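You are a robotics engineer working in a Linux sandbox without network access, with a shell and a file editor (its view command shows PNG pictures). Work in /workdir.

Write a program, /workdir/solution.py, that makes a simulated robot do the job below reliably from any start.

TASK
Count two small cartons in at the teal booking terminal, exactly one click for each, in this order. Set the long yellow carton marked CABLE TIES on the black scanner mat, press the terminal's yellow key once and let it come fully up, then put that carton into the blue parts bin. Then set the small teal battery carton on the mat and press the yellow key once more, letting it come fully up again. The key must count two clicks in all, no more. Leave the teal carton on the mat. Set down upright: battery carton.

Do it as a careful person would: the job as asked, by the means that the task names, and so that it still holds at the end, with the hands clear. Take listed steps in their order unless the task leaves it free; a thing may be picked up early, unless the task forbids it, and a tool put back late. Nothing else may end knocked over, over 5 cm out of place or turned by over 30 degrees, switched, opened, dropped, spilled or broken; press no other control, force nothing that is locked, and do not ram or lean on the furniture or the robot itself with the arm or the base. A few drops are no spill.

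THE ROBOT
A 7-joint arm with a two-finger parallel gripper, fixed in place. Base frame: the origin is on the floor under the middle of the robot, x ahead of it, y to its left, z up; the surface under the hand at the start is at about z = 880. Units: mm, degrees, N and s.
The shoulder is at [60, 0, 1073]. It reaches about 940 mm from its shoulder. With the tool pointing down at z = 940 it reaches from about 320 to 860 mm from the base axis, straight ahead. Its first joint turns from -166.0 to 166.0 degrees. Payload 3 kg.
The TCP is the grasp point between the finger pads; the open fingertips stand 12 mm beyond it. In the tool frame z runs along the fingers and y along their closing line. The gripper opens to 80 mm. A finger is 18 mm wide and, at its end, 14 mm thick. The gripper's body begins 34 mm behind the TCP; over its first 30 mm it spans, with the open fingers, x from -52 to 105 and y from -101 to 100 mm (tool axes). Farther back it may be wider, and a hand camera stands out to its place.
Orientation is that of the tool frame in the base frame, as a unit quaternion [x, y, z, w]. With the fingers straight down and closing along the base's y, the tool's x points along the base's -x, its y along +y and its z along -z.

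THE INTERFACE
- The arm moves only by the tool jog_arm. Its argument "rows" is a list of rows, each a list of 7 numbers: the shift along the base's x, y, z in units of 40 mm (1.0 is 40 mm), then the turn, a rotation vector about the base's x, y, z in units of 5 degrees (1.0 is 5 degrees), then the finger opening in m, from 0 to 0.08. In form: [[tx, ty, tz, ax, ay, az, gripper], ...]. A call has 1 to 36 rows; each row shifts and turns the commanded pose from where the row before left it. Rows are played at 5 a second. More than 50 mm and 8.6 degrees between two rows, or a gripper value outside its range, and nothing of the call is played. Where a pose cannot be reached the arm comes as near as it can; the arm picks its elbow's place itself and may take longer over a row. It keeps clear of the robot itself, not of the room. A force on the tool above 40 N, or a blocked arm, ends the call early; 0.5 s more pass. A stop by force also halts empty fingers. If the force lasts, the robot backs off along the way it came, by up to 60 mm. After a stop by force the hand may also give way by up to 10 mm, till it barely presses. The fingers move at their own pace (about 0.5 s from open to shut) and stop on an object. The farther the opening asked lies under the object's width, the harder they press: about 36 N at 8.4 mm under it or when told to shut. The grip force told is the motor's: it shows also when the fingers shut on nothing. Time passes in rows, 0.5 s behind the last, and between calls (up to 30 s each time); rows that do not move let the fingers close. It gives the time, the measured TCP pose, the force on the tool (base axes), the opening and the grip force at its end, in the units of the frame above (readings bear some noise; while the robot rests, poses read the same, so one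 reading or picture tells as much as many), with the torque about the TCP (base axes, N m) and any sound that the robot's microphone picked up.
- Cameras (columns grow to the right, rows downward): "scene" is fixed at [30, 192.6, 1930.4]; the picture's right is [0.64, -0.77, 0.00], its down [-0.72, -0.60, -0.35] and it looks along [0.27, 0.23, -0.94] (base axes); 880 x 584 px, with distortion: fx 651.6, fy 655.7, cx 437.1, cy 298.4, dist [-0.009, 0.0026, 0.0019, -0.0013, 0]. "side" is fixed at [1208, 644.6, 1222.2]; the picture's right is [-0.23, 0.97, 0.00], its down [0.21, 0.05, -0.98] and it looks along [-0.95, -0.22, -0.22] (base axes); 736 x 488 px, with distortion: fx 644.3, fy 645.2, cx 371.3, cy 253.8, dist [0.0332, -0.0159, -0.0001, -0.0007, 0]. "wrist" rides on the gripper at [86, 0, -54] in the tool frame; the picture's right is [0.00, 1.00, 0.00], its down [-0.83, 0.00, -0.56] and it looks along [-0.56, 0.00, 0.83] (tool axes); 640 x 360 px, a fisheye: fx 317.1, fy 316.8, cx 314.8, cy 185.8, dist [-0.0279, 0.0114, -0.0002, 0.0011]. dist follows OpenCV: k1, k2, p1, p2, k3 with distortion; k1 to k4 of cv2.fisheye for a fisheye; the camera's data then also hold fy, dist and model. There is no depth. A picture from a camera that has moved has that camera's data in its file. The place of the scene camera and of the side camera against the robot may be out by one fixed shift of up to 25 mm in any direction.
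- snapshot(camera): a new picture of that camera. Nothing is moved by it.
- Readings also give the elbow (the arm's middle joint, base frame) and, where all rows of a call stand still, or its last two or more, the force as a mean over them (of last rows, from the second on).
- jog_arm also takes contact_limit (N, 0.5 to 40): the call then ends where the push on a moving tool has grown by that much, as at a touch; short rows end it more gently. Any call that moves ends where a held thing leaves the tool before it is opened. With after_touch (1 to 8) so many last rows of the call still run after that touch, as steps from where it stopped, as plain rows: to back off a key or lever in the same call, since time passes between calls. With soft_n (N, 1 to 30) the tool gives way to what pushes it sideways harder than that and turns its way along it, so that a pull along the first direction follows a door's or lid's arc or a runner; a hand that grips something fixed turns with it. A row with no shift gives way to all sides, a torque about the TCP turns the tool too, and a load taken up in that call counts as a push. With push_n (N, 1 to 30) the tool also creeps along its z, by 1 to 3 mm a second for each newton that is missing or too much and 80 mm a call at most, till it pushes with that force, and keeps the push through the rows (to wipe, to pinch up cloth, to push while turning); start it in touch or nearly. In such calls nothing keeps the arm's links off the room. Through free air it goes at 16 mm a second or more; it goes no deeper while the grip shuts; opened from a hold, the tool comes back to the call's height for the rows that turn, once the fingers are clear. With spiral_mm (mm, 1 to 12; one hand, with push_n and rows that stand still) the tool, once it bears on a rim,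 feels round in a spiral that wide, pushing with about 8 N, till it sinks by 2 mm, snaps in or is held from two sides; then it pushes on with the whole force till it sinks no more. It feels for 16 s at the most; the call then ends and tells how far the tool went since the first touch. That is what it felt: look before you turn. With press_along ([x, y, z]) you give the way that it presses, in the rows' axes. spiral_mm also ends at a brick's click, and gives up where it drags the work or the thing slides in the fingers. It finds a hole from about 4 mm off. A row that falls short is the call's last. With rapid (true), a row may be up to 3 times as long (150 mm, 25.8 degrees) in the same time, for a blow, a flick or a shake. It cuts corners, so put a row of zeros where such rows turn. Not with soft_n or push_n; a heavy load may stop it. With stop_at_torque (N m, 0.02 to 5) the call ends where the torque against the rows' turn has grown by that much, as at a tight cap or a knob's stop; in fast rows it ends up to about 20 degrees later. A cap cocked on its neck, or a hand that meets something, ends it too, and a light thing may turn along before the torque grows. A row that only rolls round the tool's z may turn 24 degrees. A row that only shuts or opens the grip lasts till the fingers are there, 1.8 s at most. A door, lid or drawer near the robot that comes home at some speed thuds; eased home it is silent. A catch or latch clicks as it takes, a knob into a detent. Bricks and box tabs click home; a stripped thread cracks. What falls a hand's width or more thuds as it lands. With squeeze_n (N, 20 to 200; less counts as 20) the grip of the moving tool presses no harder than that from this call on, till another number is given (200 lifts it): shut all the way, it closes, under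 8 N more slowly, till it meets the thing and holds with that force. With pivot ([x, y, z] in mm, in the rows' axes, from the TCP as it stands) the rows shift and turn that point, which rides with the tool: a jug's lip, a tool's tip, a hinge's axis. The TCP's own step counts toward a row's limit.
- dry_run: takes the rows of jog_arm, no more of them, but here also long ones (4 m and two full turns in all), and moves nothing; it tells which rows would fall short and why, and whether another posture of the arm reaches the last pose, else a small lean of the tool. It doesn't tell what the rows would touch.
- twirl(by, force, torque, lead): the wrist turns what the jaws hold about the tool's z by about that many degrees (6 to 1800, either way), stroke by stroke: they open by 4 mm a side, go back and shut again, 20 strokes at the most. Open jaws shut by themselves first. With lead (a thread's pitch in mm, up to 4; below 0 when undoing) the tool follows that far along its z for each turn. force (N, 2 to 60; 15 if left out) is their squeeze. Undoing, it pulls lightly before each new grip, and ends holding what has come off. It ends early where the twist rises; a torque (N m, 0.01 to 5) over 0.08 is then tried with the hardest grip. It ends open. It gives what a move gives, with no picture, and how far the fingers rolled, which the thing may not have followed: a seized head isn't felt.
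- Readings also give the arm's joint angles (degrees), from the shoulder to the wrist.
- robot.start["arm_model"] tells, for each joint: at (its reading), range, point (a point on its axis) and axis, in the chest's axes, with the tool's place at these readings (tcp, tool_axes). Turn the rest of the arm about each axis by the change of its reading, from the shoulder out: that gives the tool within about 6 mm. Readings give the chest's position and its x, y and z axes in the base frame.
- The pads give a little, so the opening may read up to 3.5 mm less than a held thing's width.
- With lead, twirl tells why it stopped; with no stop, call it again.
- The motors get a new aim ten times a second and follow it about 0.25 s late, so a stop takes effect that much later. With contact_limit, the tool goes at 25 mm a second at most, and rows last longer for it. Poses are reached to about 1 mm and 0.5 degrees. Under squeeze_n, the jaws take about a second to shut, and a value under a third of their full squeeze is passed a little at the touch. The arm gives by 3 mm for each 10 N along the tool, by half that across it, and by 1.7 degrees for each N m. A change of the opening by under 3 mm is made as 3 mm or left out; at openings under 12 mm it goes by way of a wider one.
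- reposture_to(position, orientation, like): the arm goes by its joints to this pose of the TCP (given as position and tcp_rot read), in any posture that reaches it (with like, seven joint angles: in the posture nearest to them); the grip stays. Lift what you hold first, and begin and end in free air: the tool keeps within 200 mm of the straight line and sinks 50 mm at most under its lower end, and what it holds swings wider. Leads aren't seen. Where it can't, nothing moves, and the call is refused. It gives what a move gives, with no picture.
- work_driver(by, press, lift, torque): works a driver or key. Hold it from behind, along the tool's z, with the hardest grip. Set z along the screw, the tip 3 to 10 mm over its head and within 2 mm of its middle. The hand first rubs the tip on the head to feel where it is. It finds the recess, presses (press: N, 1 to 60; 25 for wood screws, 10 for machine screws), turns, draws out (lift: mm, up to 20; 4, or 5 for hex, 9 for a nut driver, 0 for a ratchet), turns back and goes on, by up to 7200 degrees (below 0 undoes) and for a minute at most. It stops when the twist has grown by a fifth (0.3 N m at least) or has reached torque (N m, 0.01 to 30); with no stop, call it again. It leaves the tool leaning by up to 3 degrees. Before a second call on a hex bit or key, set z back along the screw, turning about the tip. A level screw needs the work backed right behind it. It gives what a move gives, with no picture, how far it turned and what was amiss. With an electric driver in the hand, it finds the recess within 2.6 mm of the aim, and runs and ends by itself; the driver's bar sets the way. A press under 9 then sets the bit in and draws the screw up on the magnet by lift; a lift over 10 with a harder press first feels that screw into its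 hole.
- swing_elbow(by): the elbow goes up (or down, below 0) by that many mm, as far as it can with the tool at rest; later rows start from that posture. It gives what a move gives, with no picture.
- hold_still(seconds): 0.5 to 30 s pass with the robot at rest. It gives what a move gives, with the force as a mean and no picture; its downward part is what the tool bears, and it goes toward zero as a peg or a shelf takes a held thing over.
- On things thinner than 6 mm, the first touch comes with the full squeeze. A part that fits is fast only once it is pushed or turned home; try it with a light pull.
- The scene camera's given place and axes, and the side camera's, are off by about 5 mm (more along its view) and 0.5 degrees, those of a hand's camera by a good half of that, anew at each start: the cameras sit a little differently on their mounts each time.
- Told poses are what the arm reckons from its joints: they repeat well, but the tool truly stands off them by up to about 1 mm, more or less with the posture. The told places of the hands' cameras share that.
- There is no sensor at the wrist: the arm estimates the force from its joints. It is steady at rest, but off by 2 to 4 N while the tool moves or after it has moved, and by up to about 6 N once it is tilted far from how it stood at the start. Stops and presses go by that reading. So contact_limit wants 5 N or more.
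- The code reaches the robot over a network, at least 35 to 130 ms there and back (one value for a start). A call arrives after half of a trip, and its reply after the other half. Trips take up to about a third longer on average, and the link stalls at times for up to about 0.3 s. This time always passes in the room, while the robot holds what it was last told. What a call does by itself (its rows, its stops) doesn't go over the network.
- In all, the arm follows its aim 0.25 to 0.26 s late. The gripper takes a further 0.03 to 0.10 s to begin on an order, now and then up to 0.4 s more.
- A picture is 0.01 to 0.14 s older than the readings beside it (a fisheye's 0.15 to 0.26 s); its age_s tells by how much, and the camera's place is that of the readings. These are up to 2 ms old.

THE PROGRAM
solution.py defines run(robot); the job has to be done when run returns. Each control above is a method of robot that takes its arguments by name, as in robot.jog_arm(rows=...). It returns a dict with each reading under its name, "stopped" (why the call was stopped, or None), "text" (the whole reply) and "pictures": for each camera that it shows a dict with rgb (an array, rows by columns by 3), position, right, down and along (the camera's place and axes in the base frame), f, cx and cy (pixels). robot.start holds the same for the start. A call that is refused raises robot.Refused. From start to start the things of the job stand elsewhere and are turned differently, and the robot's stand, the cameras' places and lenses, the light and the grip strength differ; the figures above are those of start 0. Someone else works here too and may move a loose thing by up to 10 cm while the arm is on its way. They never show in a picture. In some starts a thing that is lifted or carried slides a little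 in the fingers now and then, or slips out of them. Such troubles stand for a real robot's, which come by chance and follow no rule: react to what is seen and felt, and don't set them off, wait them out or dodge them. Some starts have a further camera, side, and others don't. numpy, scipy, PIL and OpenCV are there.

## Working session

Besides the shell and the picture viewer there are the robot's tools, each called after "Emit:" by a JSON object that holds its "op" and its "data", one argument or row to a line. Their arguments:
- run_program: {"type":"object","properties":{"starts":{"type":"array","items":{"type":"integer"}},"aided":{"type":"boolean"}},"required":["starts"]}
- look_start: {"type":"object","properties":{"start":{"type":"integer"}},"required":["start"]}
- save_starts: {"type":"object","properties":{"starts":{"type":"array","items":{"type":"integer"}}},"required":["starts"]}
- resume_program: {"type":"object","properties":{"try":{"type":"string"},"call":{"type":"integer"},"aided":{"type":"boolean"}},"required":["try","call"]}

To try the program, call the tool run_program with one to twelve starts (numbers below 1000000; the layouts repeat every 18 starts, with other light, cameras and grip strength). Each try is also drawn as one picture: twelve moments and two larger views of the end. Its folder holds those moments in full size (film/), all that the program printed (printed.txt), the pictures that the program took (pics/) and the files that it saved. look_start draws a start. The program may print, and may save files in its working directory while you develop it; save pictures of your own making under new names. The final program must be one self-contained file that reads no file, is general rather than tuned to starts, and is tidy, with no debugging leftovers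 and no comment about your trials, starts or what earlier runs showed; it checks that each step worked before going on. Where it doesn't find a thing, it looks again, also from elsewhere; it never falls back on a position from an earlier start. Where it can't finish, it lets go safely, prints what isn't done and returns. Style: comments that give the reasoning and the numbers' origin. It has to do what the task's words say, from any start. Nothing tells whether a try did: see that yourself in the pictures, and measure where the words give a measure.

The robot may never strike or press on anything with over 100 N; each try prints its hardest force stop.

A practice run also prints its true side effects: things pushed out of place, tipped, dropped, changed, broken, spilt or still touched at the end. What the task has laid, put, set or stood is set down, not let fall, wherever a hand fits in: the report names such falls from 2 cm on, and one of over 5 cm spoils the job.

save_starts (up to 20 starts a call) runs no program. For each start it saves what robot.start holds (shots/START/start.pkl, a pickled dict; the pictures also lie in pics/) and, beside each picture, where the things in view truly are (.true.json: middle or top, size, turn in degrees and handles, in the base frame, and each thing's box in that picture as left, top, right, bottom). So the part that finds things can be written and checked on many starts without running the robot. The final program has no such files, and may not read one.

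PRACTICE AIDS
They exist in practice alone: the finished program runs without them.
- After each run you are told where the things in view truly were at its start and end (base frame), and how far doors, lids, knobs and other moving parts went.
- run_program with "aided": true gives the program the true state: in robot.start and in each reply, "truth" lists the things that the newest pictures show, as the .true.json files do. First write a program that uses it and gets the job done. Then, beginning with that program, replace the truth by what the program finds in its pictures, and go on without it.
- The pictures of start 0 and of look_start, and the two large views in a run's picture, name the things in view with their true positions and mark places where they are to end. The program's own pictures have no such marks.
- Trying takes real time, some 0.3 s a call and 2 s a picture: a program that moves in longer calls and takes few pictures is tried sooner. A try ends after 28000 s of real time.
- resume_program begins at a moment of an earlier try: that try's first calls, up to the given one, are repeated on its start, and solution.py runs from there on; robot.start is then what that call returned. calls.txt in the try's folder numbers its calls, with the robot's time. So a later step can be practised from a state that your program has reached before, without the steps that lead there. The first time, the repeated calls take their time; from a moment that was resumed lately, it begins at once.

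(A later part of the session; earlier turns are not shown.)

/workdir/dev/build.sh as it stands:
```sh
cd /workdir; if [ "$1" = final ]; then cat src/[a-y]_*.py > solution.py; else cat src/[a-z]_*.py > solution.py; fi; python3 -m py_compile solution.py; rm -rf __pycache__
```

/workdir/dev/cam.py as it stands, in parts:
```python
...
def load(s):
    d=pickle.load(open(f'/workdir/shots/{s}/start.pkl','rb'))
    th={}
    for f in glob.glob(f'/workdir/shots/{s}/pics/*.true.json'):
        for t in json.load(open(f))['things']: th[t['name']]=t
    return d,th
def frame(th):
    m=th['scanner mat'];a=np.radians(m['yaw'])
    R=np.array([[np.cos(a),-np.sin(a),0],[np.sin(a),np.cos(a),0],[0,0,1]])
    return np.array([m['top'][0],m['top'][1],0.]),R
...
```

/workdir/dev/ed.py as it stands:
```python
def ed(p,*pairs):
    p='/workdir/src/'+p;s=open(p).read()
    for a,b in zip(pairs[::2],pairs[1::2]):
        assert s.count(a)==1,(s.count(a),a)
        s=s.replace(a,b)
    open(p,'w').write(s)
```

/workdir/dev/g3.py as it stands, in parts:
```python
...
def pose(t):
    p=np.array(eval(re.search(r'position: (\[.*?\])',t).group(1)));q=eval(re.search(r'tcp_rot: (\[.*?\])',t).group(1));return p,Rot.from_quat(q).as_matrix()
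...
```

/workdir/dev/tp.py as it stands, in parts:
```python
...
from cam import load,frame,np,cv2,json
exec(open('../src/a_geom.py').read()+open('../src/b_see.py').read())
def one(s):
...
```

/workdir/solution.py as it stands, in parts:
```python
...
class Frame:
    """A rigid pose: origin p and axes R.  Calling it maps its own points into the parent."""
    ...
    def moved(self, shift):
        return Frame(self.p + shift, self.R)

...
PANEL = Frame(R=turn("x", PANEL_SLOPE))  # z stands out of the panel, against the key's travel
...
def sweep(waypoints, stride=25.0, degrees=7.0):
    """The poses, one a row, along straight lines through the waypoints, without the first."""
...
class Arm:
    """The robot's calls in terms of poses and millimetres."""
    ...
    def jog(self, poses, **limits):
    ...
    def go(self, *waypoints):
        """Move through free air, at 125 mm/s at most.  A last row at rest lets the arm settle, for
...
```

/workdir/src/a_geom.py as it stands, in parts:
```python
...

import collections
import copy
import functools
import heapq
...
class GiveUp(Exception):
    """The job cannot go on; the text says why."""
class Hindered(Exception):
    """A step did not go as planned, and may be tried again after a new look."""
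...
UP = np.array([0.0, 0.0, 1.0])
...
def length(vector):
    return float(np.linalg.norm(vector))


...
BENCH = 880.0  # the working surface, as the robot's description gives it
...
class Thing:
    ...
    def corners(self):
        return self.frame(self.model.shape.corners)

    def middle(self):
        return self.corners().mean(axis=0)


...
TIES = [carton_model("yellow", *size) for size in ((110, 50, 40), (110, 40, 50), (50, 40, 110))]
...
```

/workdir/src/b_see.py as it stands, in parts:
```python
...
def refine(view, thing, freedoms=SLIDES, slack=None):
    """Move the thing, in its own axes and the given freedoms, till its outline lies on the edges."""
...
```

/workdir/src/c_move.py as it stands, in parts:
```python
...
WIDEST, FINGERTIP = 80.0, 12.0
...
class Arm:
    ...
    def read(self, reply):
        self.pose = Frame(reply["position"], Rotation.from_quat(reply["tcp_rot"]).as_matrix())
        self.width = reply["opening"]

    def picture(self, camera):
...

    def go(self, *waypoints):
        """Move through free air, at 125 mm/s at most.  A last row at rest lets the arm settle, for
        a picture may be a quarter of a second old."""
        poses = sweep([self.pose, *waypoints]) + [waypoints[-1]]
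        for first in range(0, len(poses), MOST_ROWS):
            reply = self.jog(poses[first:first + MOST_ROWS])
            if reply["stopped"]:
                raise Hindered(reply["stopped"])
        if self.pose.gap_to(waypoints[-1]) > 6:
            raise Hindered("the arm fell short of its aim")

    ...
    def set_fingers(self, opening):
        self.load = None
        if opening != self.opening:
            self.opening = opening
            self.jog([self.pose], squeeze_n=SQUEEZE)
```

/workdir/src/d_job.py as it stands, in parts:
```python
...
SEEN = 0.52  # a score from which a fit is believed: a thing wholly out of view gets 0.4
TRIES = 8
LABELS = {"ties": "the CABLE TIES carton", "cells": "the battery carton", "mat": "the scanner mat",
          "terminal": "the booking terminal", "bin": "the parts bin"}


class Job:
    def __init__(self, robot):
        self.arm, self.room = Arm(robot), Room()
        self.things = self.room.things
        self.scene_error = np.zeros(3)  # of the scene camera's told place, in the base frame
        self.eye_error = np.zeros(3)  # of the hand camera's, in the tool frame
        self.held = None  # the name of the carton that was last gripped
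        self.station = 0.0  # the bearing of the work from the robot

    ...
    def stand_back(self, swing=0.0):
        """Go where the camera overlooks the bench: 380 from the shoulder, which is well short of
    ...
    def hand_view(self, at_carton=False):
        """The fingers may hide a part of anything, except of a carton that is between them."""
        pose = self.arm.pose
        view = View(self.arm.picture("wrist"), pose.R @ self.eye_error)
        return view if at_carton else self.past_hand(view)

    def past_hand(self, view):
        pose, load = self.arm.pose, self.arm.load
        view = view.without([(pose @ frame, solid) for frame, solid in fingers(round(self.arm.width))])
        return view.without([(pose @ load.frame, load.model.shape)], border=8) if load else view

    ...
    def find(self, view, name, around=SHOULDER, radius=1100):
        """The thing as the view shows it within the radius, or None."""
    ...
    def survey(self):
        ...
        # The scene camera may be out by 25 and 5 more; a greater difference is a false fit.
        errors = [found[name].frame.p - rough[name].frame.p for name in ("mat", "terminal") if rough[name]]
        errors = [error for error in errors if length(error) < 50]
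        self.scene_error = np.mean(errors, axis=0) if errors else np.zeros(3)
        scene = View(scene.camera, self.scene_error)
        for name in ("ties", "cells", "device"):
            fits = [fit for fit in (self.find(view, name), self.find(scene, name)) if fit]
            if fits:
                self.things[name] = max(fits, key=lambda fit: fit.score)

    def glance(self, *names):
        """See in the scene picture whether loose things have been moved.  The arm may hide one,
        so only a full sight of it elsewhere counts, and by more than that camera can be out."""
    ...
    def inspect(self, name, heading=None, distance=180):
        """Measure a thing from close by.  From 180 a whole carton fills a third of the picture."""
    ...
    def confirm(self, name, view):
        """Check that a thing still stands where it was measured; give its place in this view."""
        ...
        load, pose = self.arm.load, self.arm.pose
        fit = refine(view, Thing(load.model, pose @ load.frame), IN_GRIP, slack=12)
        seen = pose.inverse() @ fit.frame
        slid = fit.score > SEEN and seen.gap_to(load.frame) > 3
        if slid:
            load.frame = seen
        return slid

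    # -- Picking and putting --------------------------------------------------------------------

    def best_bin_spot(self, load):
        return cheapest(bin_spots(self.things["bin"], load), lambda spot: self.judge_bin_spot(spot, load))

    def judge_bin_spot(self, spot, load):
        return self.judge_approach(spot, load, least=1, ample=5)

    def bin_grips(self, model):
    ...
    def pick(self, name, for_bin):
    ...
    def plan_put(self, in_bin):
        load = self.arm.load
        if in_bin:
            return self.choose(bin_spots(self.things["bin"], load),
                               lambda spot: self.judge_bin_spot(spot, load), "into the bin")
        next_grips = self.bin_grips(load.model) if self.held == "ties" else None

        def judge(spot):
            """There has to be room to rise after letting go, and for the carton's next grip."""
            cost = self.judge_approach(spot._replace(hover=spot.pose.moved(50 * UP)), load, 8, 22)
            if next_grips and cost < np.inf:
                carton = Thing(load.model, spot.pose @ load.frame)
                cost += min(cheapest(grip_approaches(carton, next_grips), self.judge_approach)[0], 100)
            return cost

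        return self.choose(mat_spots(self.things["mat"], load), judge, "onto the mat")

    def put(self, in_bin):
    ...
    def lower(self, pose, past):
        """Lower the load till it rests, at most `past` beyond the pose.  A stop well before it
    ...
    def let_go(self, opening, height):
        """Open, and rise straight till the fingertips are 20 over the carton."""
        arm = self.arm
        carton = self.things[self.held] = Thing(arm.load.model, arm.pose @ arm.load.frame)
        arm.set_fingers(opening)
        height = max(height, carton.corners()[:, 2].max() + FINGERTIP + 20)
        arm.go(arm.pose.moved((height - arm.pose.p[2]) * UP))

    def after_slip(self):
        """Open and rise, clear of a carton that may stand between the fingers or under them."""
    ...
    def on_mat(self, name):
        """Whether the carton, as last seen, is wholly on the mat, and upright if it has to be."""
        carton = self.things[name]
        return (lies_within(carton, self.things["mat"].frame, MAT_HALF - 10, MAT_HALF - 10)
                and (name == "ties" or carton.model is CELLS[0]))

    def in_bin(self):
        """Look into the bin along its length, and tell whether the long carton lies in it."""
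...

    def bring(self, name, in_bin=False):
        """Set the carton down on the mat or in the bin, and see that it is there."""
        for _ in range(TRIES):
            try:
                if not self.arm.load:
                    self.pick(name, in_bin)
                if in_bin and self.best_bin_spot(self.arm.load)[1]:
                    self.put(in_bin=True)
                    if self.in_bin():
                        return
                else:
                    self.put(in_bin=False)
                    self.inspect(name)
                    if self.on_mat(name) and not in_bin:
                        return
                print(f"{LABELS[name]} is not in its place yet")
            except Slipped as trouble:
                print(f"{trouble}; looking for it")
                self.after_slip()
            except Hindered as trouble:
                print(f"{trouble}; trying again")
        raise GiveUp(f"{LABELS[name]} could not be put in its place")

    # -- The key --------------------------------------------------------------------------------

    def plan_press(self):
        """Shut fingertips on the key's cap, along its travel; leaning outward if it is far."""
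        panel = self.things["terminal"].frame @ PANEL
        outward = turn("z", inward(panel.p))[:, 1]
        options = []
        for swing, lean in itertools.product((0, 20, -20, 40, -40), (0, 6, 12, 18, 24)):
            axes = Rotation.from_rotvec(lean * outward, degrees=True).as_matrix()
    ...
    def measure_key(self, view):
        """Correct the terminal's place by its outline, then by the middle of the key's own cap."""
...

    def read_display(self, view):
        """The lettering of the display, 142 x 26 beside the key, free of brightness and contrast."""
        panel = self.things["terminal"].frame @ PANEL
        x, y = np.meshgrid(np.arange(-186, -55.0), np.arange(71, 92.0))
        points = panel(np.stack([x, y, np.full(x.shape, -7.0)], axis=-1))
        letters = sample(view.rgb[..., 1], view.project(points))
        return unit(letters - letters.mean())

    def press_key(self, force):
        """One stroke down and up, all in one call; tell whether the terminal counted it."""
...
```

View /workdir/v/a.png

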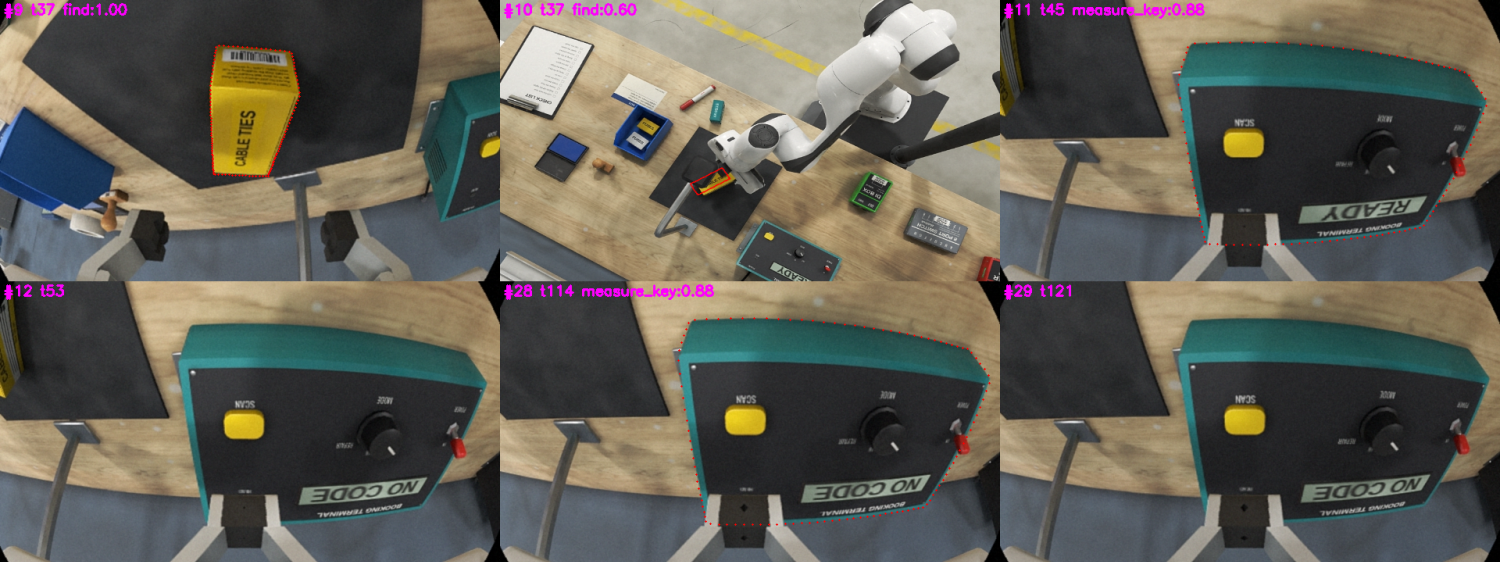

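```bash
cd /workdir; cat runs/004_start0/printed.txt | cut -c1-260; cat runs/004_start0/solution.py | tail -50
```

```text
GO [ 150  520 1100] -> t: 3.0 | position: [149.8, 519.9, 1101.4] | tcp_rot: [-0.572, 0.815, 0.052, 0.07] | wrist_force: [0.1, 1.2, -1.3] | moment: [-0.26, -0.08, 0.03] | opening: 0.0 | finger_force: 18.7 | joint angles: [73.4, -9.8, 6.9, 127.9, -0.5, 51.9, 10.
GO [ 190.   629.9 1016.9] -> t: 4.4 | position: [189.4, 629.2, 1016.2] | tcp_rot: [-0.695, 0.697, 0.126, 0.127] | wrist_force: [1.9, -1.3, -1.0] | moment: [0.06, 0.07, -0.07] | opening: 0.0 | finger_force: 18.1 | joint angles: [70.8, 11.4, 7.4, 119.1, 5.3, 29.
GO [190.  652.  957.9] -> t: 5.5 | position: [190.1, 652.8, 958.7] | tcp_rot: [-0.695, 0.697, 0.125, 0.127] | wrist_force: [1.4, 0.9, -0.9] | moment: [-0.2, 0.0, -0.03] | opening: 0.0 | finger_force: 18.4 | joint angles: [74.3, 20.1, 4.4, 115.8, 6.0, 24.2, -16
0 -15.97 1.7 [-0.0] {'stopped': None, 't': 6.4, 'wrist_force': [1.4, 0.4, -1.7], 'opening': 0.0, 'finger_force': 18.6}
1 -14.85 2.2 [-0.0] {'stopped': None, 't': 7.2, 'wrist_force': [1.2, 0.4, -2.2], 'opening': 0.0, 'finger_force': 18.0}
2 -13.95 1.8 [-0.0] {'stopped': None, 't': 8.0, 'wrist_force': [1.5, 2.6, -1.0], 'opening': 0.0, 'finger_force': 18.6}
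3 -12.69 0.9 [-0.0] {'stopped': None, 't': 8.8, 'wrist_force': [1.5, 1.9, -0.3], 'opening': 0.0, 'finger_force': 18.6}
4 -12.69 1.0 [-0.0] {'stopped': None, 't': 9.6, 'wrist_force': [1.5, 2.0, -0.3], 'opening': 0.0, 'finger_force': 18.0}
5 -11.63 1.6 [-0.0] {'stopped': None, 't': 10.4, 'wrist_force': [3.0, 1.7, -1.1], 'opening': 0.0, 'finger_force': 18.4}
6 -10.89 0.9 [0.2] {'stopped': None, 't': 11.2, 'wrist_force': [3.3, 0.6, -0.7], 'opening': 0.0, 'finger_force': 18.4}
7 -9.98 -0.1 [1.1] {'stopped': None, 't': 11.9, 'wrist_force': [3.0, 0.2, 0.2], 'opening': 0.0, 'finger_force': 18.4}
8 -9.01 -0.0 [2.1] {'stopped': None, 't': 12.7, 'wrist_force': [2.1, 0.5, 0.2], 'opening': 0.0, 'finger_force': 17.9, 'heard': 'click'}
9 -8.6 -2.8 [2.5] {'stopped': None, 't': 13.5, 'wrist_force': [1.5, -0.4, 2.8], 'opening': 0.0, 'finger_force': 17.8}
10 -8.19 -5.6 [3.0] {'stopped': None, 't': 14.3, 'wrist_force': [0.0, -3.8, 4.6], 'opening': 0.0, 'finger_force': 18.2}
11 -8.19 -7.3 [3.0] {'stopped': None, 't': 15.1, 'wrist_force': [-0.2, -4.7, 6.0], 'opening': 0.0, 'finger_force': 18.3}
12 -8.19 -7.5 [3.0] {'stopped': None, 't': 15.9, 'wrist_force': [-0.2, -4.8, 6.2], 'opening': 0.0, 'finger_force': 18.5}
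13 -8.19 -9.3 [3.0] {'stopped': None, 't': 16.7, 'wrist_force': [-0.3, -5.4, 7.9], 'opening': 0.0, 'finger_force': 18.5}
14 -8.19 -12.0 [3.0] {'stopped': None, 't': 17.5, 'wrist_force': [0.3, -8.1, 9.8], 'opening': 0.0, 'finger_force': 18.1}
15 -8.1 -15.1 [3.0] {'stopped': None, 't': 18.3, 'wrist_force': [-1.3, -10.9, 12.0], 'opening': 0.0, 'finger_force': 18.2}
16 -8.1 -16.9 [3.0] {'stopped': None, 't': 19.1, 'wrist_force': [-1.4, -11.7, 13.7], 'opening': 0.0, 'finger_force': 18.2}
17 -8.1 -19.7 [3.0] {'stopped': None, 't': 19.8, 'wrist_force': [-0.7, -14.4, 15.6], 'opening': 0.0, 'finger_force': 18.2}
18 -8.06 -22.7 [3.0] {'stopped': None, 't': 20.6, 'wrist_force': [-2.4, -17.3, 17.8], 'opening': 0.0, 'finger_force': 18.2}
0 -8.06 -17.8 [3.0] {'stopped': None, 't': 21.7, 'wrist_force': [-0.5, -13.3, 14.0], 'opening': 0.0, 'finger_force': 18.4}
1 -8.1 -14.9 [3.0] {'stopped': None, 't': 22.5, 'wrist_force': [-1.1, -10.8, 11.9], 'opening': 0.0, 'finger_force': 18.6}
2 -8.19 -13.3 [3.0] {'stopped': None, 't': 23.3, 'wrist_force': [-1.0, -10.3, 10.4], 'opening': 0.0, 'finger_force': 17.9}
3 -8.19 -9.2 [3.0] {'stopped': None, 't': 24.1, 'wrist_force': [0.6, -7.5, 7.0], 'opening': 0.0, 'finger_force': 18.4}
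4 -8.19 -5.9 [3.0] {'stopped': None, 't': 24.9, 'wrist_force': [0.0, -4.2, 4.7], 'opening': 0.0, 'finger_force': 18.6}
5 -8.28 -4.1 [3.0] {'stopped': None, 't': 25.6, 'wrist_force': [0.2, -3.5, 3.1], 'opening': 0.0, 'finger_force': 18.5}
6 -9.48 -0.9 [1.7] {'stopped': None, 't': 26.4, 'wrist_force': [1.9, -1.0, 0.6], 'opening': 0.0, 'finger_force': 18.3}
7 -10.32 -0.4 [0.7] {'stopped': None, 't': 27.2, 'wrist_force': [0.3, -1.1, 0.0], 'opening': 0.0, 'finger_force': 18.4}
GO [ 190.   629.9 1016.9] -> t: 28.2 | position: [190.0, 630.3, 1015.6] | tcp_rot: [0.698, -0.694, -0.127, -0.126] | wrist_force: [0.4, -0.3, -1.0] | moment: [-0.04, -0.09, 0.02] | opening: 0.0 | finger_force: 18.0 | joint angles: [72.4, 11.5, 5.6, 118.9, 6.5,
GO [190.  651.  960.7] -> t: 29.4 | position: [190.1, 651.1, 962.4] | tcp_rot: [-0.695, 0.697, 0.121, 0.128] | wrist_force: [1.4, -0.2, -0.1] | moment: [-0.08, 0.05, -0.04] | opening: 0.0 | finger_force: 18.6 | joint angles: [73.2, 19.6, 5.5, 116.1, 4.3, 24.5,
{'stopped': None, 't': 34.9, 'wrist_force': [3.0, 1.8, -2.4], 'opening': 0.0, 'finger_force': 18.7, 'a touch in row 20; it went on from row 26': '', 'heard': 'click'}
GO [ 190.   629.9 1016.9] -> t: 36.0 | position: [189.6, 630.3, 1017.2] | tcp_rot: [0.697, -0.695, -0.126, -0.125] | wrist_force: [0.5, 0.5, -0.6] | moment: [-0.08, -0.04, -0.04] | opening: 0.0 | finger_force: 18.4 | joint angles: [71.0, 11.6, 7.1, 118.6, 6.0,
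GO [ 135  452 1020] -> t: 38.2 | position: [135.1, 451.6, 1020.0] | tcp_rot: [-0.399, 0.917, 0.0, 0.002] | wrist_force: [1.1, -0.4, 1.1] | moment: [0.0, 0.23, -0.12] | opening: 80.0 | finger_force: 0.1 | joint angles: [72.2, -11.9, 8.2, 139.9, 1.9, 51.7, 32.1]
{'name': 'cable tie box', 'centre': [135.0, 452.0, 900.0], 'size': [110.0, 50.0, 40.0], 'yaw': 47.0, 'tilt': 0, 'foot_top_z': [880.0, 920.0]}
GO [135. 452. 960.] -> t: 39.3 | position: [135.6, 452.2, 959.2] | tcp_rot: [-0.398, 0.917, 0.0, -0.001] | wrist_force: [1.2, -0.1, -0.1] | moment: [-0.18, 0.03, -0.02] | opening: 80.0 | finger_force: 0.2 | joint angles: [71.4, -5.6, 9.1, 143.3, 1.3, 42.3, 32.
{'name': 'cable tie box', 'centre': [135.0, 452.0, 900.0], 'size': [110.0, 50.0, 40.0], 'yaw': 47.0, 'tilt': 0, 'foot_top_z': [880.0, 920.0]}
GO [135. 452. 960.] -> t: 40.1 | position: [135.0, 451.7, 960.7] | tcp_rot: [-0.399, 0.917, 0.0, 0.0] | wrist_force: [0.8, -1.2, 1.1] | moment: [-0.07, 0.04, -0.04] | opening: 80.0 | finger_force: 0.1 | joint angles: [71.5, -5.9, 9.1, 143.5, 1.4, 42.4, 32.6] |
GO [135. 452. 906.] -> t: 41.2 | position: [135.0, 452.2, 905.4] | tcp_rot: [-0.399, 0.917, 0.0, 0.0] | wrist_force: [0.7, -0.2, -0.7] | moment: [-0.08, 0.12, -0.17] | opening: 80.0 | finger_force: 0.0 | joint angles: [70.8, 1.3, 9.8, 145.2, -0.4, 33.6, 33.9] 
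{'stopped': None, 't': 43.3, 'wrist_force': [0.0, 0.0, -0.5], 'mean force': [0.08, -0.2, -0.43], 'opening': 49.5, 'finger_force': 17.9}
GO [134.8 452.6 957.8] -> t: 44.5 | position: [134.5, 452.3, 958.1] | tcp_rot: [-0.399, 0.917, 0.0, 0.001] | wrist_force: [1.3, -0.7, -1.5] | moment: [0.08, 0.04, -0.22] | opening: 39.4 | finger_force: 0.0 | joint angles: [70.4, -5.6, 10.3, 143.6, 1.4, 41.8, 3
{'stopped': None, 't': 46.2, 'wrist_force': [1.3, -1.0, -1.1], 'mean force': [1.28, -1.06, -1.12], 'opening': 0.0, 'finger_force': 28.3}
{'stopped': 'stopped in row 1: the force on the tool passed its limit at 113 N (the readings are from after the stop); the commanded pose is now the measured one', 't': 47.2, 'wrist_force': [0.9, 1.2, 0.3], 'opening': 0.0, 'finger_force': 28.0, 'stops so far':
{'stopped': "stopped in row 3: the force on the tool changed by as much as was asked; the commanded pose now lies on the row's line, as far along as the tool got", 't': 48.3, 'wrist_force': [0.8, 0.6, 2.3], 'opening': 0.0, 'finger_force': 28.5, 'stops so far':
{'stopped': None, 't': 49.5, 'wrist_force': [0.7, 1.7, 0.6], 'mean force': [0.78, 1.57, 0.64], 'opening': 62.0, 'finger_force': 0.0, 'stops so far': '1, the hardest at 113 N'}
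GO [ 134.4  452.7 1021.8] -> t: 50.7 | position: [134.3, 452.0, 1021.7] | tcp_rot: [-0.399, 0.917, 0.0, 0.001] | wrist_force: [1.9, 1.5, 0.0] | moment: [-0.22, 0.1, -0.15] | opening: 62.0 | finger_force: 0.1 | joint angles: [69.4, -12.0, 11.0, 139.7, 2.8, 52.1
    def up(s,o): s.o=o; s.p=np.array(o['position']); s.R=Rot.from_quat(o['tcp_rot']).as_matrix(); return o
    def rows(s,p,R,step=40,ang=7):
        d=np.array(p)-s.p; w=np.degrees(Rot.from_matrix(R@s.R.T).as_rotvec())
        n=int(max(1,np.ceil(np.linalg.norm(d)/step),np.ceil(np.linalg.norm(w)/ang)))
        return [list(d/n/40)+list(w/n/5)+[s.g]]*n
    def go(s,p,R=None,step=40,**k):
        rows=s.rows(p,s.R if R is None else R,step)
        o=s.up(s.r.jog_arm(rows=rows,**k)); print('GO',np.round(p,1),'->',o['text'].replace('\n',' | ')); return o
    def snap(s,c='wrist'):
        o=s.r.snapshot(camera=c); s.log.append((c,o['pictures'][c],s.o['text'])); return o
    def save(s): pickle.dump(s.log,open('log.pkl','wb'))
def short(o):
    return {k:v for k,v in o.items() if k not in('text','truth','pictures','chest position','chest axes','elbow','joint angles','tcp_rot','moment','position',"joints allow a turn about the tool's z of")}
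def key(o):
    return [t['now'] for t in o.get('truth',[]) if 'key' in t['name']]
def run(robot):
    a=A(robot)
    ax=np.array([0,.351,-.936]); K=np.array([190,658,942.])
    a.g=0.0
    R=toolR(270,-20.5)
    a.go([150,520,1100],toolR(250,-10))
    a.go(K-ax*80,R); a.snap()
    a.go(K-ax*17,R); a.snap(); a.snap('side')
    for i in range(20):
        o=a.up(robot.jog_arm(rows=[list(ax*1/40)+[0,0,0,0]])); print(i,round((a.p-K)@ax,2),round(np.array(o['wrist_force'])@ax,1),key(o),short(o))
        if np.array(o['wrist_force'])@ax<-20: break
    a.snap('scene');a.snap('side');a.snap()
    for i in range(8):
        o=a.up(robot.jog_arm(rows=[list(-ax*1.5/40)+[0,0,0,0]])); print(i,round((a.p-K)@ax,2),round(np.array(o['wrist_force'])@ax,1),key(o),short(o))
    a.go(K-ax*80,R); a.snap();a.snap('side')
    a.go(K-ax*20,R)
    o=a.up(robot.jog_arm(rows=[list(ax*1/40)+[0,0,0,0]]*25+[list(-ax*10/40)+[0,0,0,0]]*2,contact_limit=12,after_touch=2)); print(short(o))
    a.go(K-ax*80,R); a.snap()
    a.g=.08
    a.go([135,452,1020],toolR(227,0));o=a.snap()
    c=[t for t in o['truth'] if 'cable' in t['name']][0];print(c)
    a.go(c['centre'][:2]+[960],toolR(c['yaw']+180,0));o=a.snap()
    c=[t for t in o['truth'] if 'cable' in t['name']][0];print(c)
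    a.go(c['centre'][:2]+[960],toolR(c['yaw']+180,0));o=a.snap()
    a.go(c['centre'][:2]+[906]);a.snap()
    o=a.up(robot.jog_arm(rows=[[0]*7],squeeze_n=20));print(short(o)); a.g=0
    a.snap()
    a.go(a.p+[0,0,52]);a.snap()
    o=a.up(robot.hold_still(seconds=1));print(short(o))
    o=a.up(robot.jog_arm(rows=[[0,0,-40/40,0,0,0,0]]));print(short(o))
    o=a.up(robot.jog_arm(rows=[[0,0,-2/40,0,0,0,0]]*12,contact_limit=5));print(short(o),a.p)
    a.g=.062
    o=a.up(robot.jog_arm(rows=[[0]*6+[.062]]));print(short(o))
    a.go(a.p+[0,0,90]);a.snap()
    a.save()
```

```bash
cd /workdir; cat src/[a-c]_*.py > solution.py; cat >> solution.py <<'EOF'

def key(o):
    return [t for t in o.get('truth',[]) if 'key' in t['name']]
def short(o):
    return {k:v for k,v in o.items() if k not in('text','truth','pictures','chest position','chest axes','elbow','joint angles','tcp_rot','moment',"joints allow a turn about the tool's z of")}
def run(robot):
    arm=Arm(robot); arm.opening=0
    out=PANEL.R[:,2]; start=Frame(arm.pose.p,arm.pose.R); press=start.moved(-10*out)
    print(short(robot.start), key(robot.start))
    for force,stride in ((12,1.2),(12,1.2),(12,1.2),(12,1.2),(8,1.2),(8,1.2),(12,.7),(12,2.0)):
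        deepest=press.moved(-(13+0.3*force)*out)
        stroke = sweep([arm.pose, deepest], stride=stride)[-31:] + [deepest] * 3
        stroke += [deepest.moved(back * out) for back in (12, 24)]
        r=arm.jog(stroke, contact_limit=force, after_touch=2)
        print(force,stride,len(stroke),short(r),key(r))
        arm.go(start.moved(10*out)); arm.go(start)
    for rep in range(3):
        for i in range(20):
            r=arm.jog([start.moved(-(5+1.5*i)*out)])
            print(i,round((arm.pose.p-press.p)@out,2),round(np.array(r['wrist_force'])@out,1),[t['now'] for t in key(r)],r.get('heard'))
            if r.get('heard'): break
        r=arm.jog([start]); print('back',r.get('heard'),[t['now'] for t in key(r)])
EOF
```

```text
(no output)
```

Emit:
{"op": "resume_program", "data": {
  "try": "010_start1",
  "call": 36,
  "aided": true
}}

```text
start 1: the program ran to its end; ended at 119 s after 48 calls; force stops 0; side effects: none; picture: runs/011_start1/film.png
truly, at the start (base frame, mm): cable tie box middle [89.0, 429.0, 900.0], turned -84.0 degrees; scanner mat top [320.0, 578.0, 884.0], turned 0.0 degrees; booking terminal scan key middle [90.0, 660.0, 938.0], slid to -0.0 (shut 0.0, open 3.0); parts bin middle [600.0, 540.0, 920.0], turned 180.0 degrees; battery box middle [443.0, 358.0, 907.0], turned -69.0 degrees
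truly, at the end (base frame, mm): cable tie box middle [318.0, 576.0, 904.0], turned -120.0 degrees; scanner mat top [320.0, 578.0, 884.0], turned 0.0 degrees; booking terminal scan key middle [90.0, 660.0, 938.0], slid to -0.0 (shut 0.0, open 3.0); parts bin middle [600.0, 540.0, 920.0], turned 180.0 degrees; battery box middle [443.0, 358.0, 907.0], turned -69.0 degrees; booking terminal mode dial middle [-10.0, 662.0, 947.0], turned to 0.0 degrees (shut 0.0, open 100.0); booking terminal power switch middle [-100.0, 667.0, 955.0], turned to 50.0 degrees (shut 0.0, open 50.0); tagged direct box middle [-100.0, 378.0, 905.0], turned 0.0 degrees
truly, parts that move: booking terminal scan key slides from 0 (shut) to 3 (open) mm: -0 at the start, -0 to 2.7 on the way, -0 at the end; booking terminal mode dial turns from 0 (shut) to 100 (open) degrees: 0 at the start, 0 to 0 on the way, 0 at the end; booking terminal power switch turns from 0 (shut) to 50 (open) degrees: 50 at the start, 50 to 50 on the way, 50 at the end
 971.1], 'wrist_force': [-1.0, 1.5, -0.6], 'opening': 0.0, 'finger_force': 13.7, 'a touch in row 19; it went on from row 27': '', 'heard': 'click, click'} [{'name': 'booking terminal scan key', 'centre': [90.0, 660.0, 938.0], 'handles': [[90.0, 658.0, 942.0]], 'moves': 'slides', 'axis': [0.0, 0.35, -0.94], 'now': -0.0, 'shut_open': [0.0, 3.0]}]
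8 1.2 27 {'stopped': None, 't': 79.0, 'position': [89.7, 644.0, 970.9], 'wrist_force': [-0.2, 1.2, 0.1], 'opening': 0.0, 'finger_force': 13.8, 'a touch in row 17; it went on from row 26': '', 'heard': 'click'} [{'name': 'booking terminal scan key', 'centre': [90.0, 660.0, 938.0], 'handles': [[90.0, 658.0, 942.0]], 'moves': 'slides', 'axis': [0.0, 0.35, -0.94], 'now': -0.0, 'shut_open': [0.0, 3.0]}]
8 1.2 27 {'stopped': None, 't': 85.6, 'position': [90.0, 644.1, 971.5], 'wrist_force': [0.8, 1.8, -0.6], 'opening': 0.0, 'finger_force': 13.9, 'a touch in row 16; it went on from row 26': '', 'heard': 'click'} [{'name': 'booking terminal scan key', 'centre': [90.0, 660.0, 938.0], 'handles': [[90.0, 658.0, 942.0]], 'moves': 'slides', 'axis': [0.0, 0.35, -0.94], 'now': -0.0, 'shut_open': [0.0, 3.0]}]
12 0.7 36 {'stopped': None, 't': 93.0, 'position': [89.8, 644.6, 971.1], 'wrist_force': [-2.2, 2.2, -1.2], 'opening': 0.0, 'finger_force': 13.6, 'a touch in row 20; it went on from row 35': '', 'heard': 'click'} [{'name': 'booking terminal scan key', 'centre': [90.0, 660.0, 938.0], 'handles': [[90.0, 658.0, 942.0]], 'moves': 'slides', 'axis': [0.0, 0.35, -0.94], 'now': -0.0, 'shut_open': [0.0, 3.0]}]
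12 2.0 19 {'stopped': None, 't': 98.7, 'position': [90.2, 643.9, 971.0], 'wrist_force': [-1.1, 1.4, -1.0], 'opening': 0.0, 'finger_force': 13.8, 'a touch in row 12; it went on from row 18': '', 'heard': 'click'} [{'name': 'booking terminal scan key', 'centre': [90.0, 660.0, 938.0], 'handles': [[90.0, 658.0, 942.0]], 'moves': 'slides', 'axis': [0.0, 0.35, -0.94], 'now': -0.0, 'shut_open': [0.0, 3.0]}]
0 4.87 2.6 [-0.0] None
1 2.57 1.5 [-0.0] None
2 2.72 0.4 [-0.0] None
3 0.56 -1.4 [-0.0] None
4 -0.72 -1.8 [-0.0] None
5 -1.96 0.8 [1.3] None
6 -3.48 2.4 [2.7] click
back None [-0.0]
0 4.65 0.1 [-0.0] None
1 3.84 2.5 [-0.0] None
2 1.78 -0.8 [-0.0] None
3 0.75 -0.7 [-0.0] None
4 -0.47 1.0 [-0.0] None
5 -1.84 3.2 [1.0] None
6 -3.1 5.5 [2.2] click
back None [-0.0]
0 5.31 1.9 [-0.0] None
1 3.54 1.1 [-0.0] None
2 1.74 1.7 [-0.0] None
3 1.0 0.9 [-0.0] None
4 -0.91 1.6 [0.1] None
5 -1.96 4.3 [1.1] None
6 -3.41 4.8 [2.5] click
back None [-0.0]
```

```bash
cd /workdir; cut -c1-270 runs/011_start1/printed.txt | head -12; cat runs/011_start1/calls.txt | sed -n 34,60p
```

```text
{'stopped': None, 't': 46.5, 'position': [89.8, 647.9, 962.4], 'wrist_force': [0.3, -0.4, -1.3], 'opening': 0.0, 'finger_force': 13.8, 'arm_model': {'at': [65.08, -15.25, 1.72, 107.86, 0.43, 87.37, 66.72], 'range': [[-164.0, 164.0], [-99.0, 99.0], [-164.0, 164.0], [6.0,
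12 1.2 28 {'stopped': None, 't': 51.4, 'position': [90.9, 644.6, 971.6], 'wrist_force': [-0.1, 2.2, 0.4], 'opening': 0.0, 'finger_force': 14.2, 'a touch in row 17; it went on from row 27': '', 'heard': 'click'} [{'name': 'booking terminal scan key', 'centre': [90.0, 660
12 1.2 27 {'stopped': None, 't': 58.5, 'position': [90.0, 644.8, 971.5], 'wrist_force': [-0.1, 2.0, 0.5], 'opening': 0.0, 'finger_force': 13.7, 'a touch in row 19; it went on from row 26': '', 'heard': 'click, click'} [{'name': 'booking terminal scan key', 'centre': [90
12 1.2 28 {'stopped': None, 't': 65.3, 'position': [89.8, 643.8, 971.3], 'wrist_force': [0.9, 1.8, -0.2], 'opening': 0.0, 'finger_force': 13.8, 'a touch in row 17; it went on from row 27': '', 'heard': 'click'} [{'name': 'booking terminal scan key', 'centre': [90.0, 660
12 1.2 28 {'stopped': None, 't': 72.3, 'position': [90.5, 644.1, 971.1], 'wrist_force': [-1.0, 1.5, -0.6], 'opening': 0.0, 'finger_force': 13.7, 'a touch in row 19; it went on from row 27': '', 'heard': 'click, click'} [{'name': 'booking terminal scan key', 'centre': [9
8 1.2 27 {'stopped': None, 't': 79.0, 'position': [89.7, 644.0, 970.9], 'wrist_force': [-0.2, 1.2, 0.1], 'opening': 0.0, 'finger_force': 13.8, 'a touch in row 17; it went on from row 26': '', 'heard': 'click'} [{'name': 'booking terminal scan key', 'centre': [90.0, 660.
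8 1.2 27 {'stopped': None, 't': 85.6, 'position': [90.0, 644.1, 971.5], 'wrist_force': [0.8, 1.8, -0.6], 'opening': 0.0, 'finger_force': 13.9, 'a touch in row 16; it went on from row 26': '', 'heard': 'click'} [{'name': 'booking terminal scan key', 'centre': [90.0, 660.
12 0.7 36 {'stopped': None, 't': 93.0, 'position': [89.8, 644.6, 971.1], 'wrist_force': [-2.2, 2.2, -1.2], 'opening': 0.0, 'finger_force': 13.6, 'a touch in row 20; it went on from row 35': '', 'heard': 'click'} [{'name': 'booking terminal scan key', 'centre': [90.0, 66
12 2.0 19 {'stopped': None, 't': 98.7, 'position': [90.2, 643.9, 971.0], 'wrist_force': [-1.1, 1.4, -1.0], 'opening': 0.0, 'finger_force': 13.8, 'a touch in row 12; it went on from row 18': '', 'heard': 'click'} [{'name': 'booking terminal scan key', 'centre': [90.0, 66
0 4.87 2.6 [-0.0] None
1 2.57 1.5 [-0.0] None
2 2.72 0.4 [-0.0] None
34 45.0 s snapshot
35 45.1 s dry_run
36 46.5 s jog_arm
37 51.4 s jog_arm
38 52.3 s jog_arm
39 53.3 s jog_arm
40 58.5 s jog_arm
41 59.4 s jog_arm
42 60.4 s jog_arm
43 65.3 s jog_arm
44 66.2 s jog_arm
45 67.2 s jog_arm
46 72.3 s jog_arm
47 73.3 s jog_arm
48 74.2 s jog_arm
49 79.0 s jog_arm
50 80.0 s jog_arm
51 80.9 s jog_arm
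52 85.6 s jog_arm
53 86.6 s jog_arm
54 87.5 s jog_arm
55 93.0 s jog_arm
56 94.0 s jog_arm
57 94.9 s jog_arm
58 98.7 s jog_arm
59 99.7 s jog_arm
60 100.6 s jog_arm
```

```bash
cd /workdir/dev; cat > e1.py <<'EOF'
from ed import ed
s=open('/workdir/src/d_job.py').read()
i=s.index('    def bring(self, name, in_bin=False):'); j=s.index('    # -- The key ---')
s=s[:i]+'''    def bring_to_mat(self, name):
        """One try at setting the carton on the mat; tell whether it is seen to stand there."""
        if not self.arm.load:
            self.pick(name, for_bin=False)
        self.put(in_bin=False)
        self.inspect(name)
        return self.on_mat(name)

    def bring_to_bin(self):
        """One try at setting the long carton in the bin; tell whether it is seen to lie there."""
        if not self.arm.load:
            carton = self.things.get("ties")
            by_bin = not carton or length((carton.frame.p - self.things["bin"].frame.p)[:2]) < 100
            if by_bin and self.in_bin():  # it may have slipped in
                return True
            if carton:
                self.things.setdefault("ties", carton)
            self.pick("ties", for_bin=True)
        if not self.best_bin_spot(self.arm.load)[1]:  # as it is held it does not fit in
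            self.bring_to_mat("ties")
            return False
        self.put(in_bin=True)
        return self.in_bin()

'''+s[j:]
i=s.index('    def read_display(self, view):')
s=s[:i]+'''    def press_key(self, name):
        """Press the key in steps, listening after each.  Steps that go one way only cannot make it
        count twice, and the push stays at what the key needs."""
        arm = self.arm
        hover, (press, _) = arm.pose, self.plan_press()
        out = self.things["terminal"].frame.R @ PANEL.R[:, 2]
        arm.go(press.pose.moved(8 * out))  # the cap's height is known to 6
        idle = arm.force @ out
        # The way is those 8 and 6, the key's 3, and 9 that the arm gives under the hardest push.
        for _ in range(int((8 + 6 + 3 + 9) / KEY_STEP)):
            clicked = "click" in str(arm.nudge(-KEY_STEP * out).get("heard"))
            if clicked:
                self.counted.add(name)
                arm.nudge(-KEY_STEP * out)  # it clicks a millimetre short of its stop
            if clicked or arm.force @ out - idle > HARDEST_PRESS:
                break
        arm.go(arm.pose.moved(25 * out), hover)

    def book(self, name):
        """One try at counting the carton in; tell whether the key has clicked for it."""
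        if name not in self.counted:
            if (self.arm.load or not self.on_mat(name)) and not self.bring_to_mat(name):
                return False
            self.arm.set_fingers(0)
            self.arm.go(*self.plan_press()[1])
            self.glance(name)  # from here the arm hides little of the mat
            if self.on_mat(name):
                self.measure_key(self.hand_view())
                self.press_key(name)
        return name in self.counted

    # -- All in order ---------------------------------------------------------------------------

    def finish(self):
        """Take the hand clear, and see from there that the battery carton still stands right."""
        if not self.arm.load:
            self.stand_back()
            fit = self.find(self.hand_view(), "cells", self.things["cells"].middle(), 130)
            self.things["cells"] = fit or self.things["cells"]
            if fit and self.on_mat("cells"):
                return True
            self.inspect("cells")
            if self.on_mat("cells"):
                self.stand_back()
                return True
        self.bring_to_mat("cells")
        return False

    def steps(self):
        return [("find the things", self.survey),
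                ("set the CABLE TIES carton on the mat", lambda: self.bring_to_mat("ties")),
                ("count the CABLE TIES carton in", lambda: self.book("ties")),
                ("put the CABLE TIES carton into the bin", self.bring_to_bin),
                ("set the battery carton on the mat", lambda: self.bring_to_mat("cells")),
                ("count the battery carton in", lambda: self.book("cells")),
                ("take the hand clear", self.finish)]

    def persist(self, task, step):
        """Try a step till it tells that it has worked."""
        slipped = False
        for _ in range(TRIES):
            try:
                if slipped:
                    slipped = False
                    self.after_slip()
                if step():
                    return
                print(f"Still to do: {task}.")
            except Slipped:
                print(f"The fingers have lost {LABELS[self.held]}.")
                slipped = True
            except Hindered as trouble:
                print(f"Hindered: {trouble}.")
        raise GiveUp(f"{TRIES} tries have failed")

    def withdraw(self):
        """Set down whatever is held, on the mat or else straight below, and take the hand clear."""
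        def set_down_here():
            drop = self.arm.pose(self.arm.load.corners())[:, 2].min() - BENCH
            self.lower(self.arm.pose.moved(-drop * UP), past=6)
            self.let_go(min(self.arm.width + 20, WIDEST), self.arm.pose.p[2])

        for loaded, move in ((True, lambda: self.put(in_bin=False)), (True, set_down_here),
                             (False, self.stand_back)):
            with contextlib.suppress(Hindered, Slipped, self.arm.robot.Refused):
                if loaded == bool(self.arm.load):
                    move()


def run(robot):
    job = Job(robot)
    steps = job.steps()
    for number, (task, step) in enumerate(steps):
        try:
            job.persist(task, step)
        except (GiveUp, robot.Refused) as trouble:
            job.withdraw()
            print(f"Given up: {trouble}.  Not done: {'; '.join(task for task, _ in steps[number:])}.")
            return
    print("Both cartons are counted in.")
'''
open('/workdir/src/d_job.py','w').write(s)
ed('d_job.py',
'TRIES = 8\n','TRIES = 8\nKEY_STEP = 1.5  # half the key\'s travel, and more than the millimetre to which the arm obeys\nHARDEST_PRESS = 28  # N; no control takes over 25\n',
'''        self.station = 0.0''','''        self.counted = set()  # the cartons for which the key has clicked
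        self.station = 0.0''',
'''                self.things[name] = max(fits, key=lambda fit: fit.score)
''','''                self.things[name] = max(fits, key=lambda fit: fit.score)
        # The bin decides how the long carton is to be held, and a held carton hides much of it.
        return bool(self.inspect("bin", distance=240))
''',
'''        if in_bin:
            self.things["bin"] = self.confirm("bin", self.past_hand(view))
''','''        if in_bin:
            self.check_bin(self.past_hand(view))
''',
'''    # -- Picking and putting ---''','''    def check_bin(self, view):
        """Correct the bin's place from just above it.  Where the load hides too much of it, the
        place measured before stands, unless the bin shows elsewhere."""
        known = self.things["bin"]
        fit = refine(view, known)
        if fit.score < SEEN:
            fit = self.find(view, "bin", known.middle(), 130) or known
        self.things["bin"] = fit
        if length(fit.frame.p - known.frame.p) > 12:
            raise Hindered("the parts bin is not where it was")

    # -- Picking and putting ---''',
'"terminal": "the booking terminal", "bin": "the parts bin"}','"terminal": "the booking terminal", "bin": "the parts bin"}')
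ed('c_move.py','''        self.width = reply["opening"]
''','''        self.width, self.force = reply["opening"], np.array(reply["wrist_force"], float)
''','''    def go(self, *waypoints):''','''    def nudge(self, shift):
        """Shift the arm's aim, which in a push lies ahead of the tool."""
        return self.jog([self.pose.moved(shift)])

    def go(self, *waypoints):''')
ed('a_geom.py','import collections\n','import collections\nimport contextlib\n')
EOF
python3 e1.py; sh build.sh; cat > sum.sh <<'EOF'
# sum.sh RUN... : short digest of runs
cd /workdir/runs
for n in "$@"; do for d in $(printf "%03d" $n)_*; do echo "== $d"; grep -v -E '^ *[0-9.]+ ' $d/printed.txt | cut -c1-200; echo "clicks: $(grep -o 'click' $d/printed.txt | grep -c .) thuds: $(grep -c thud $d/printed.txt)  NO-routes: $(grep -c 'can_follow NO' $d/printed.txt)"; done; done
EOF
```

```text
(no output)
```

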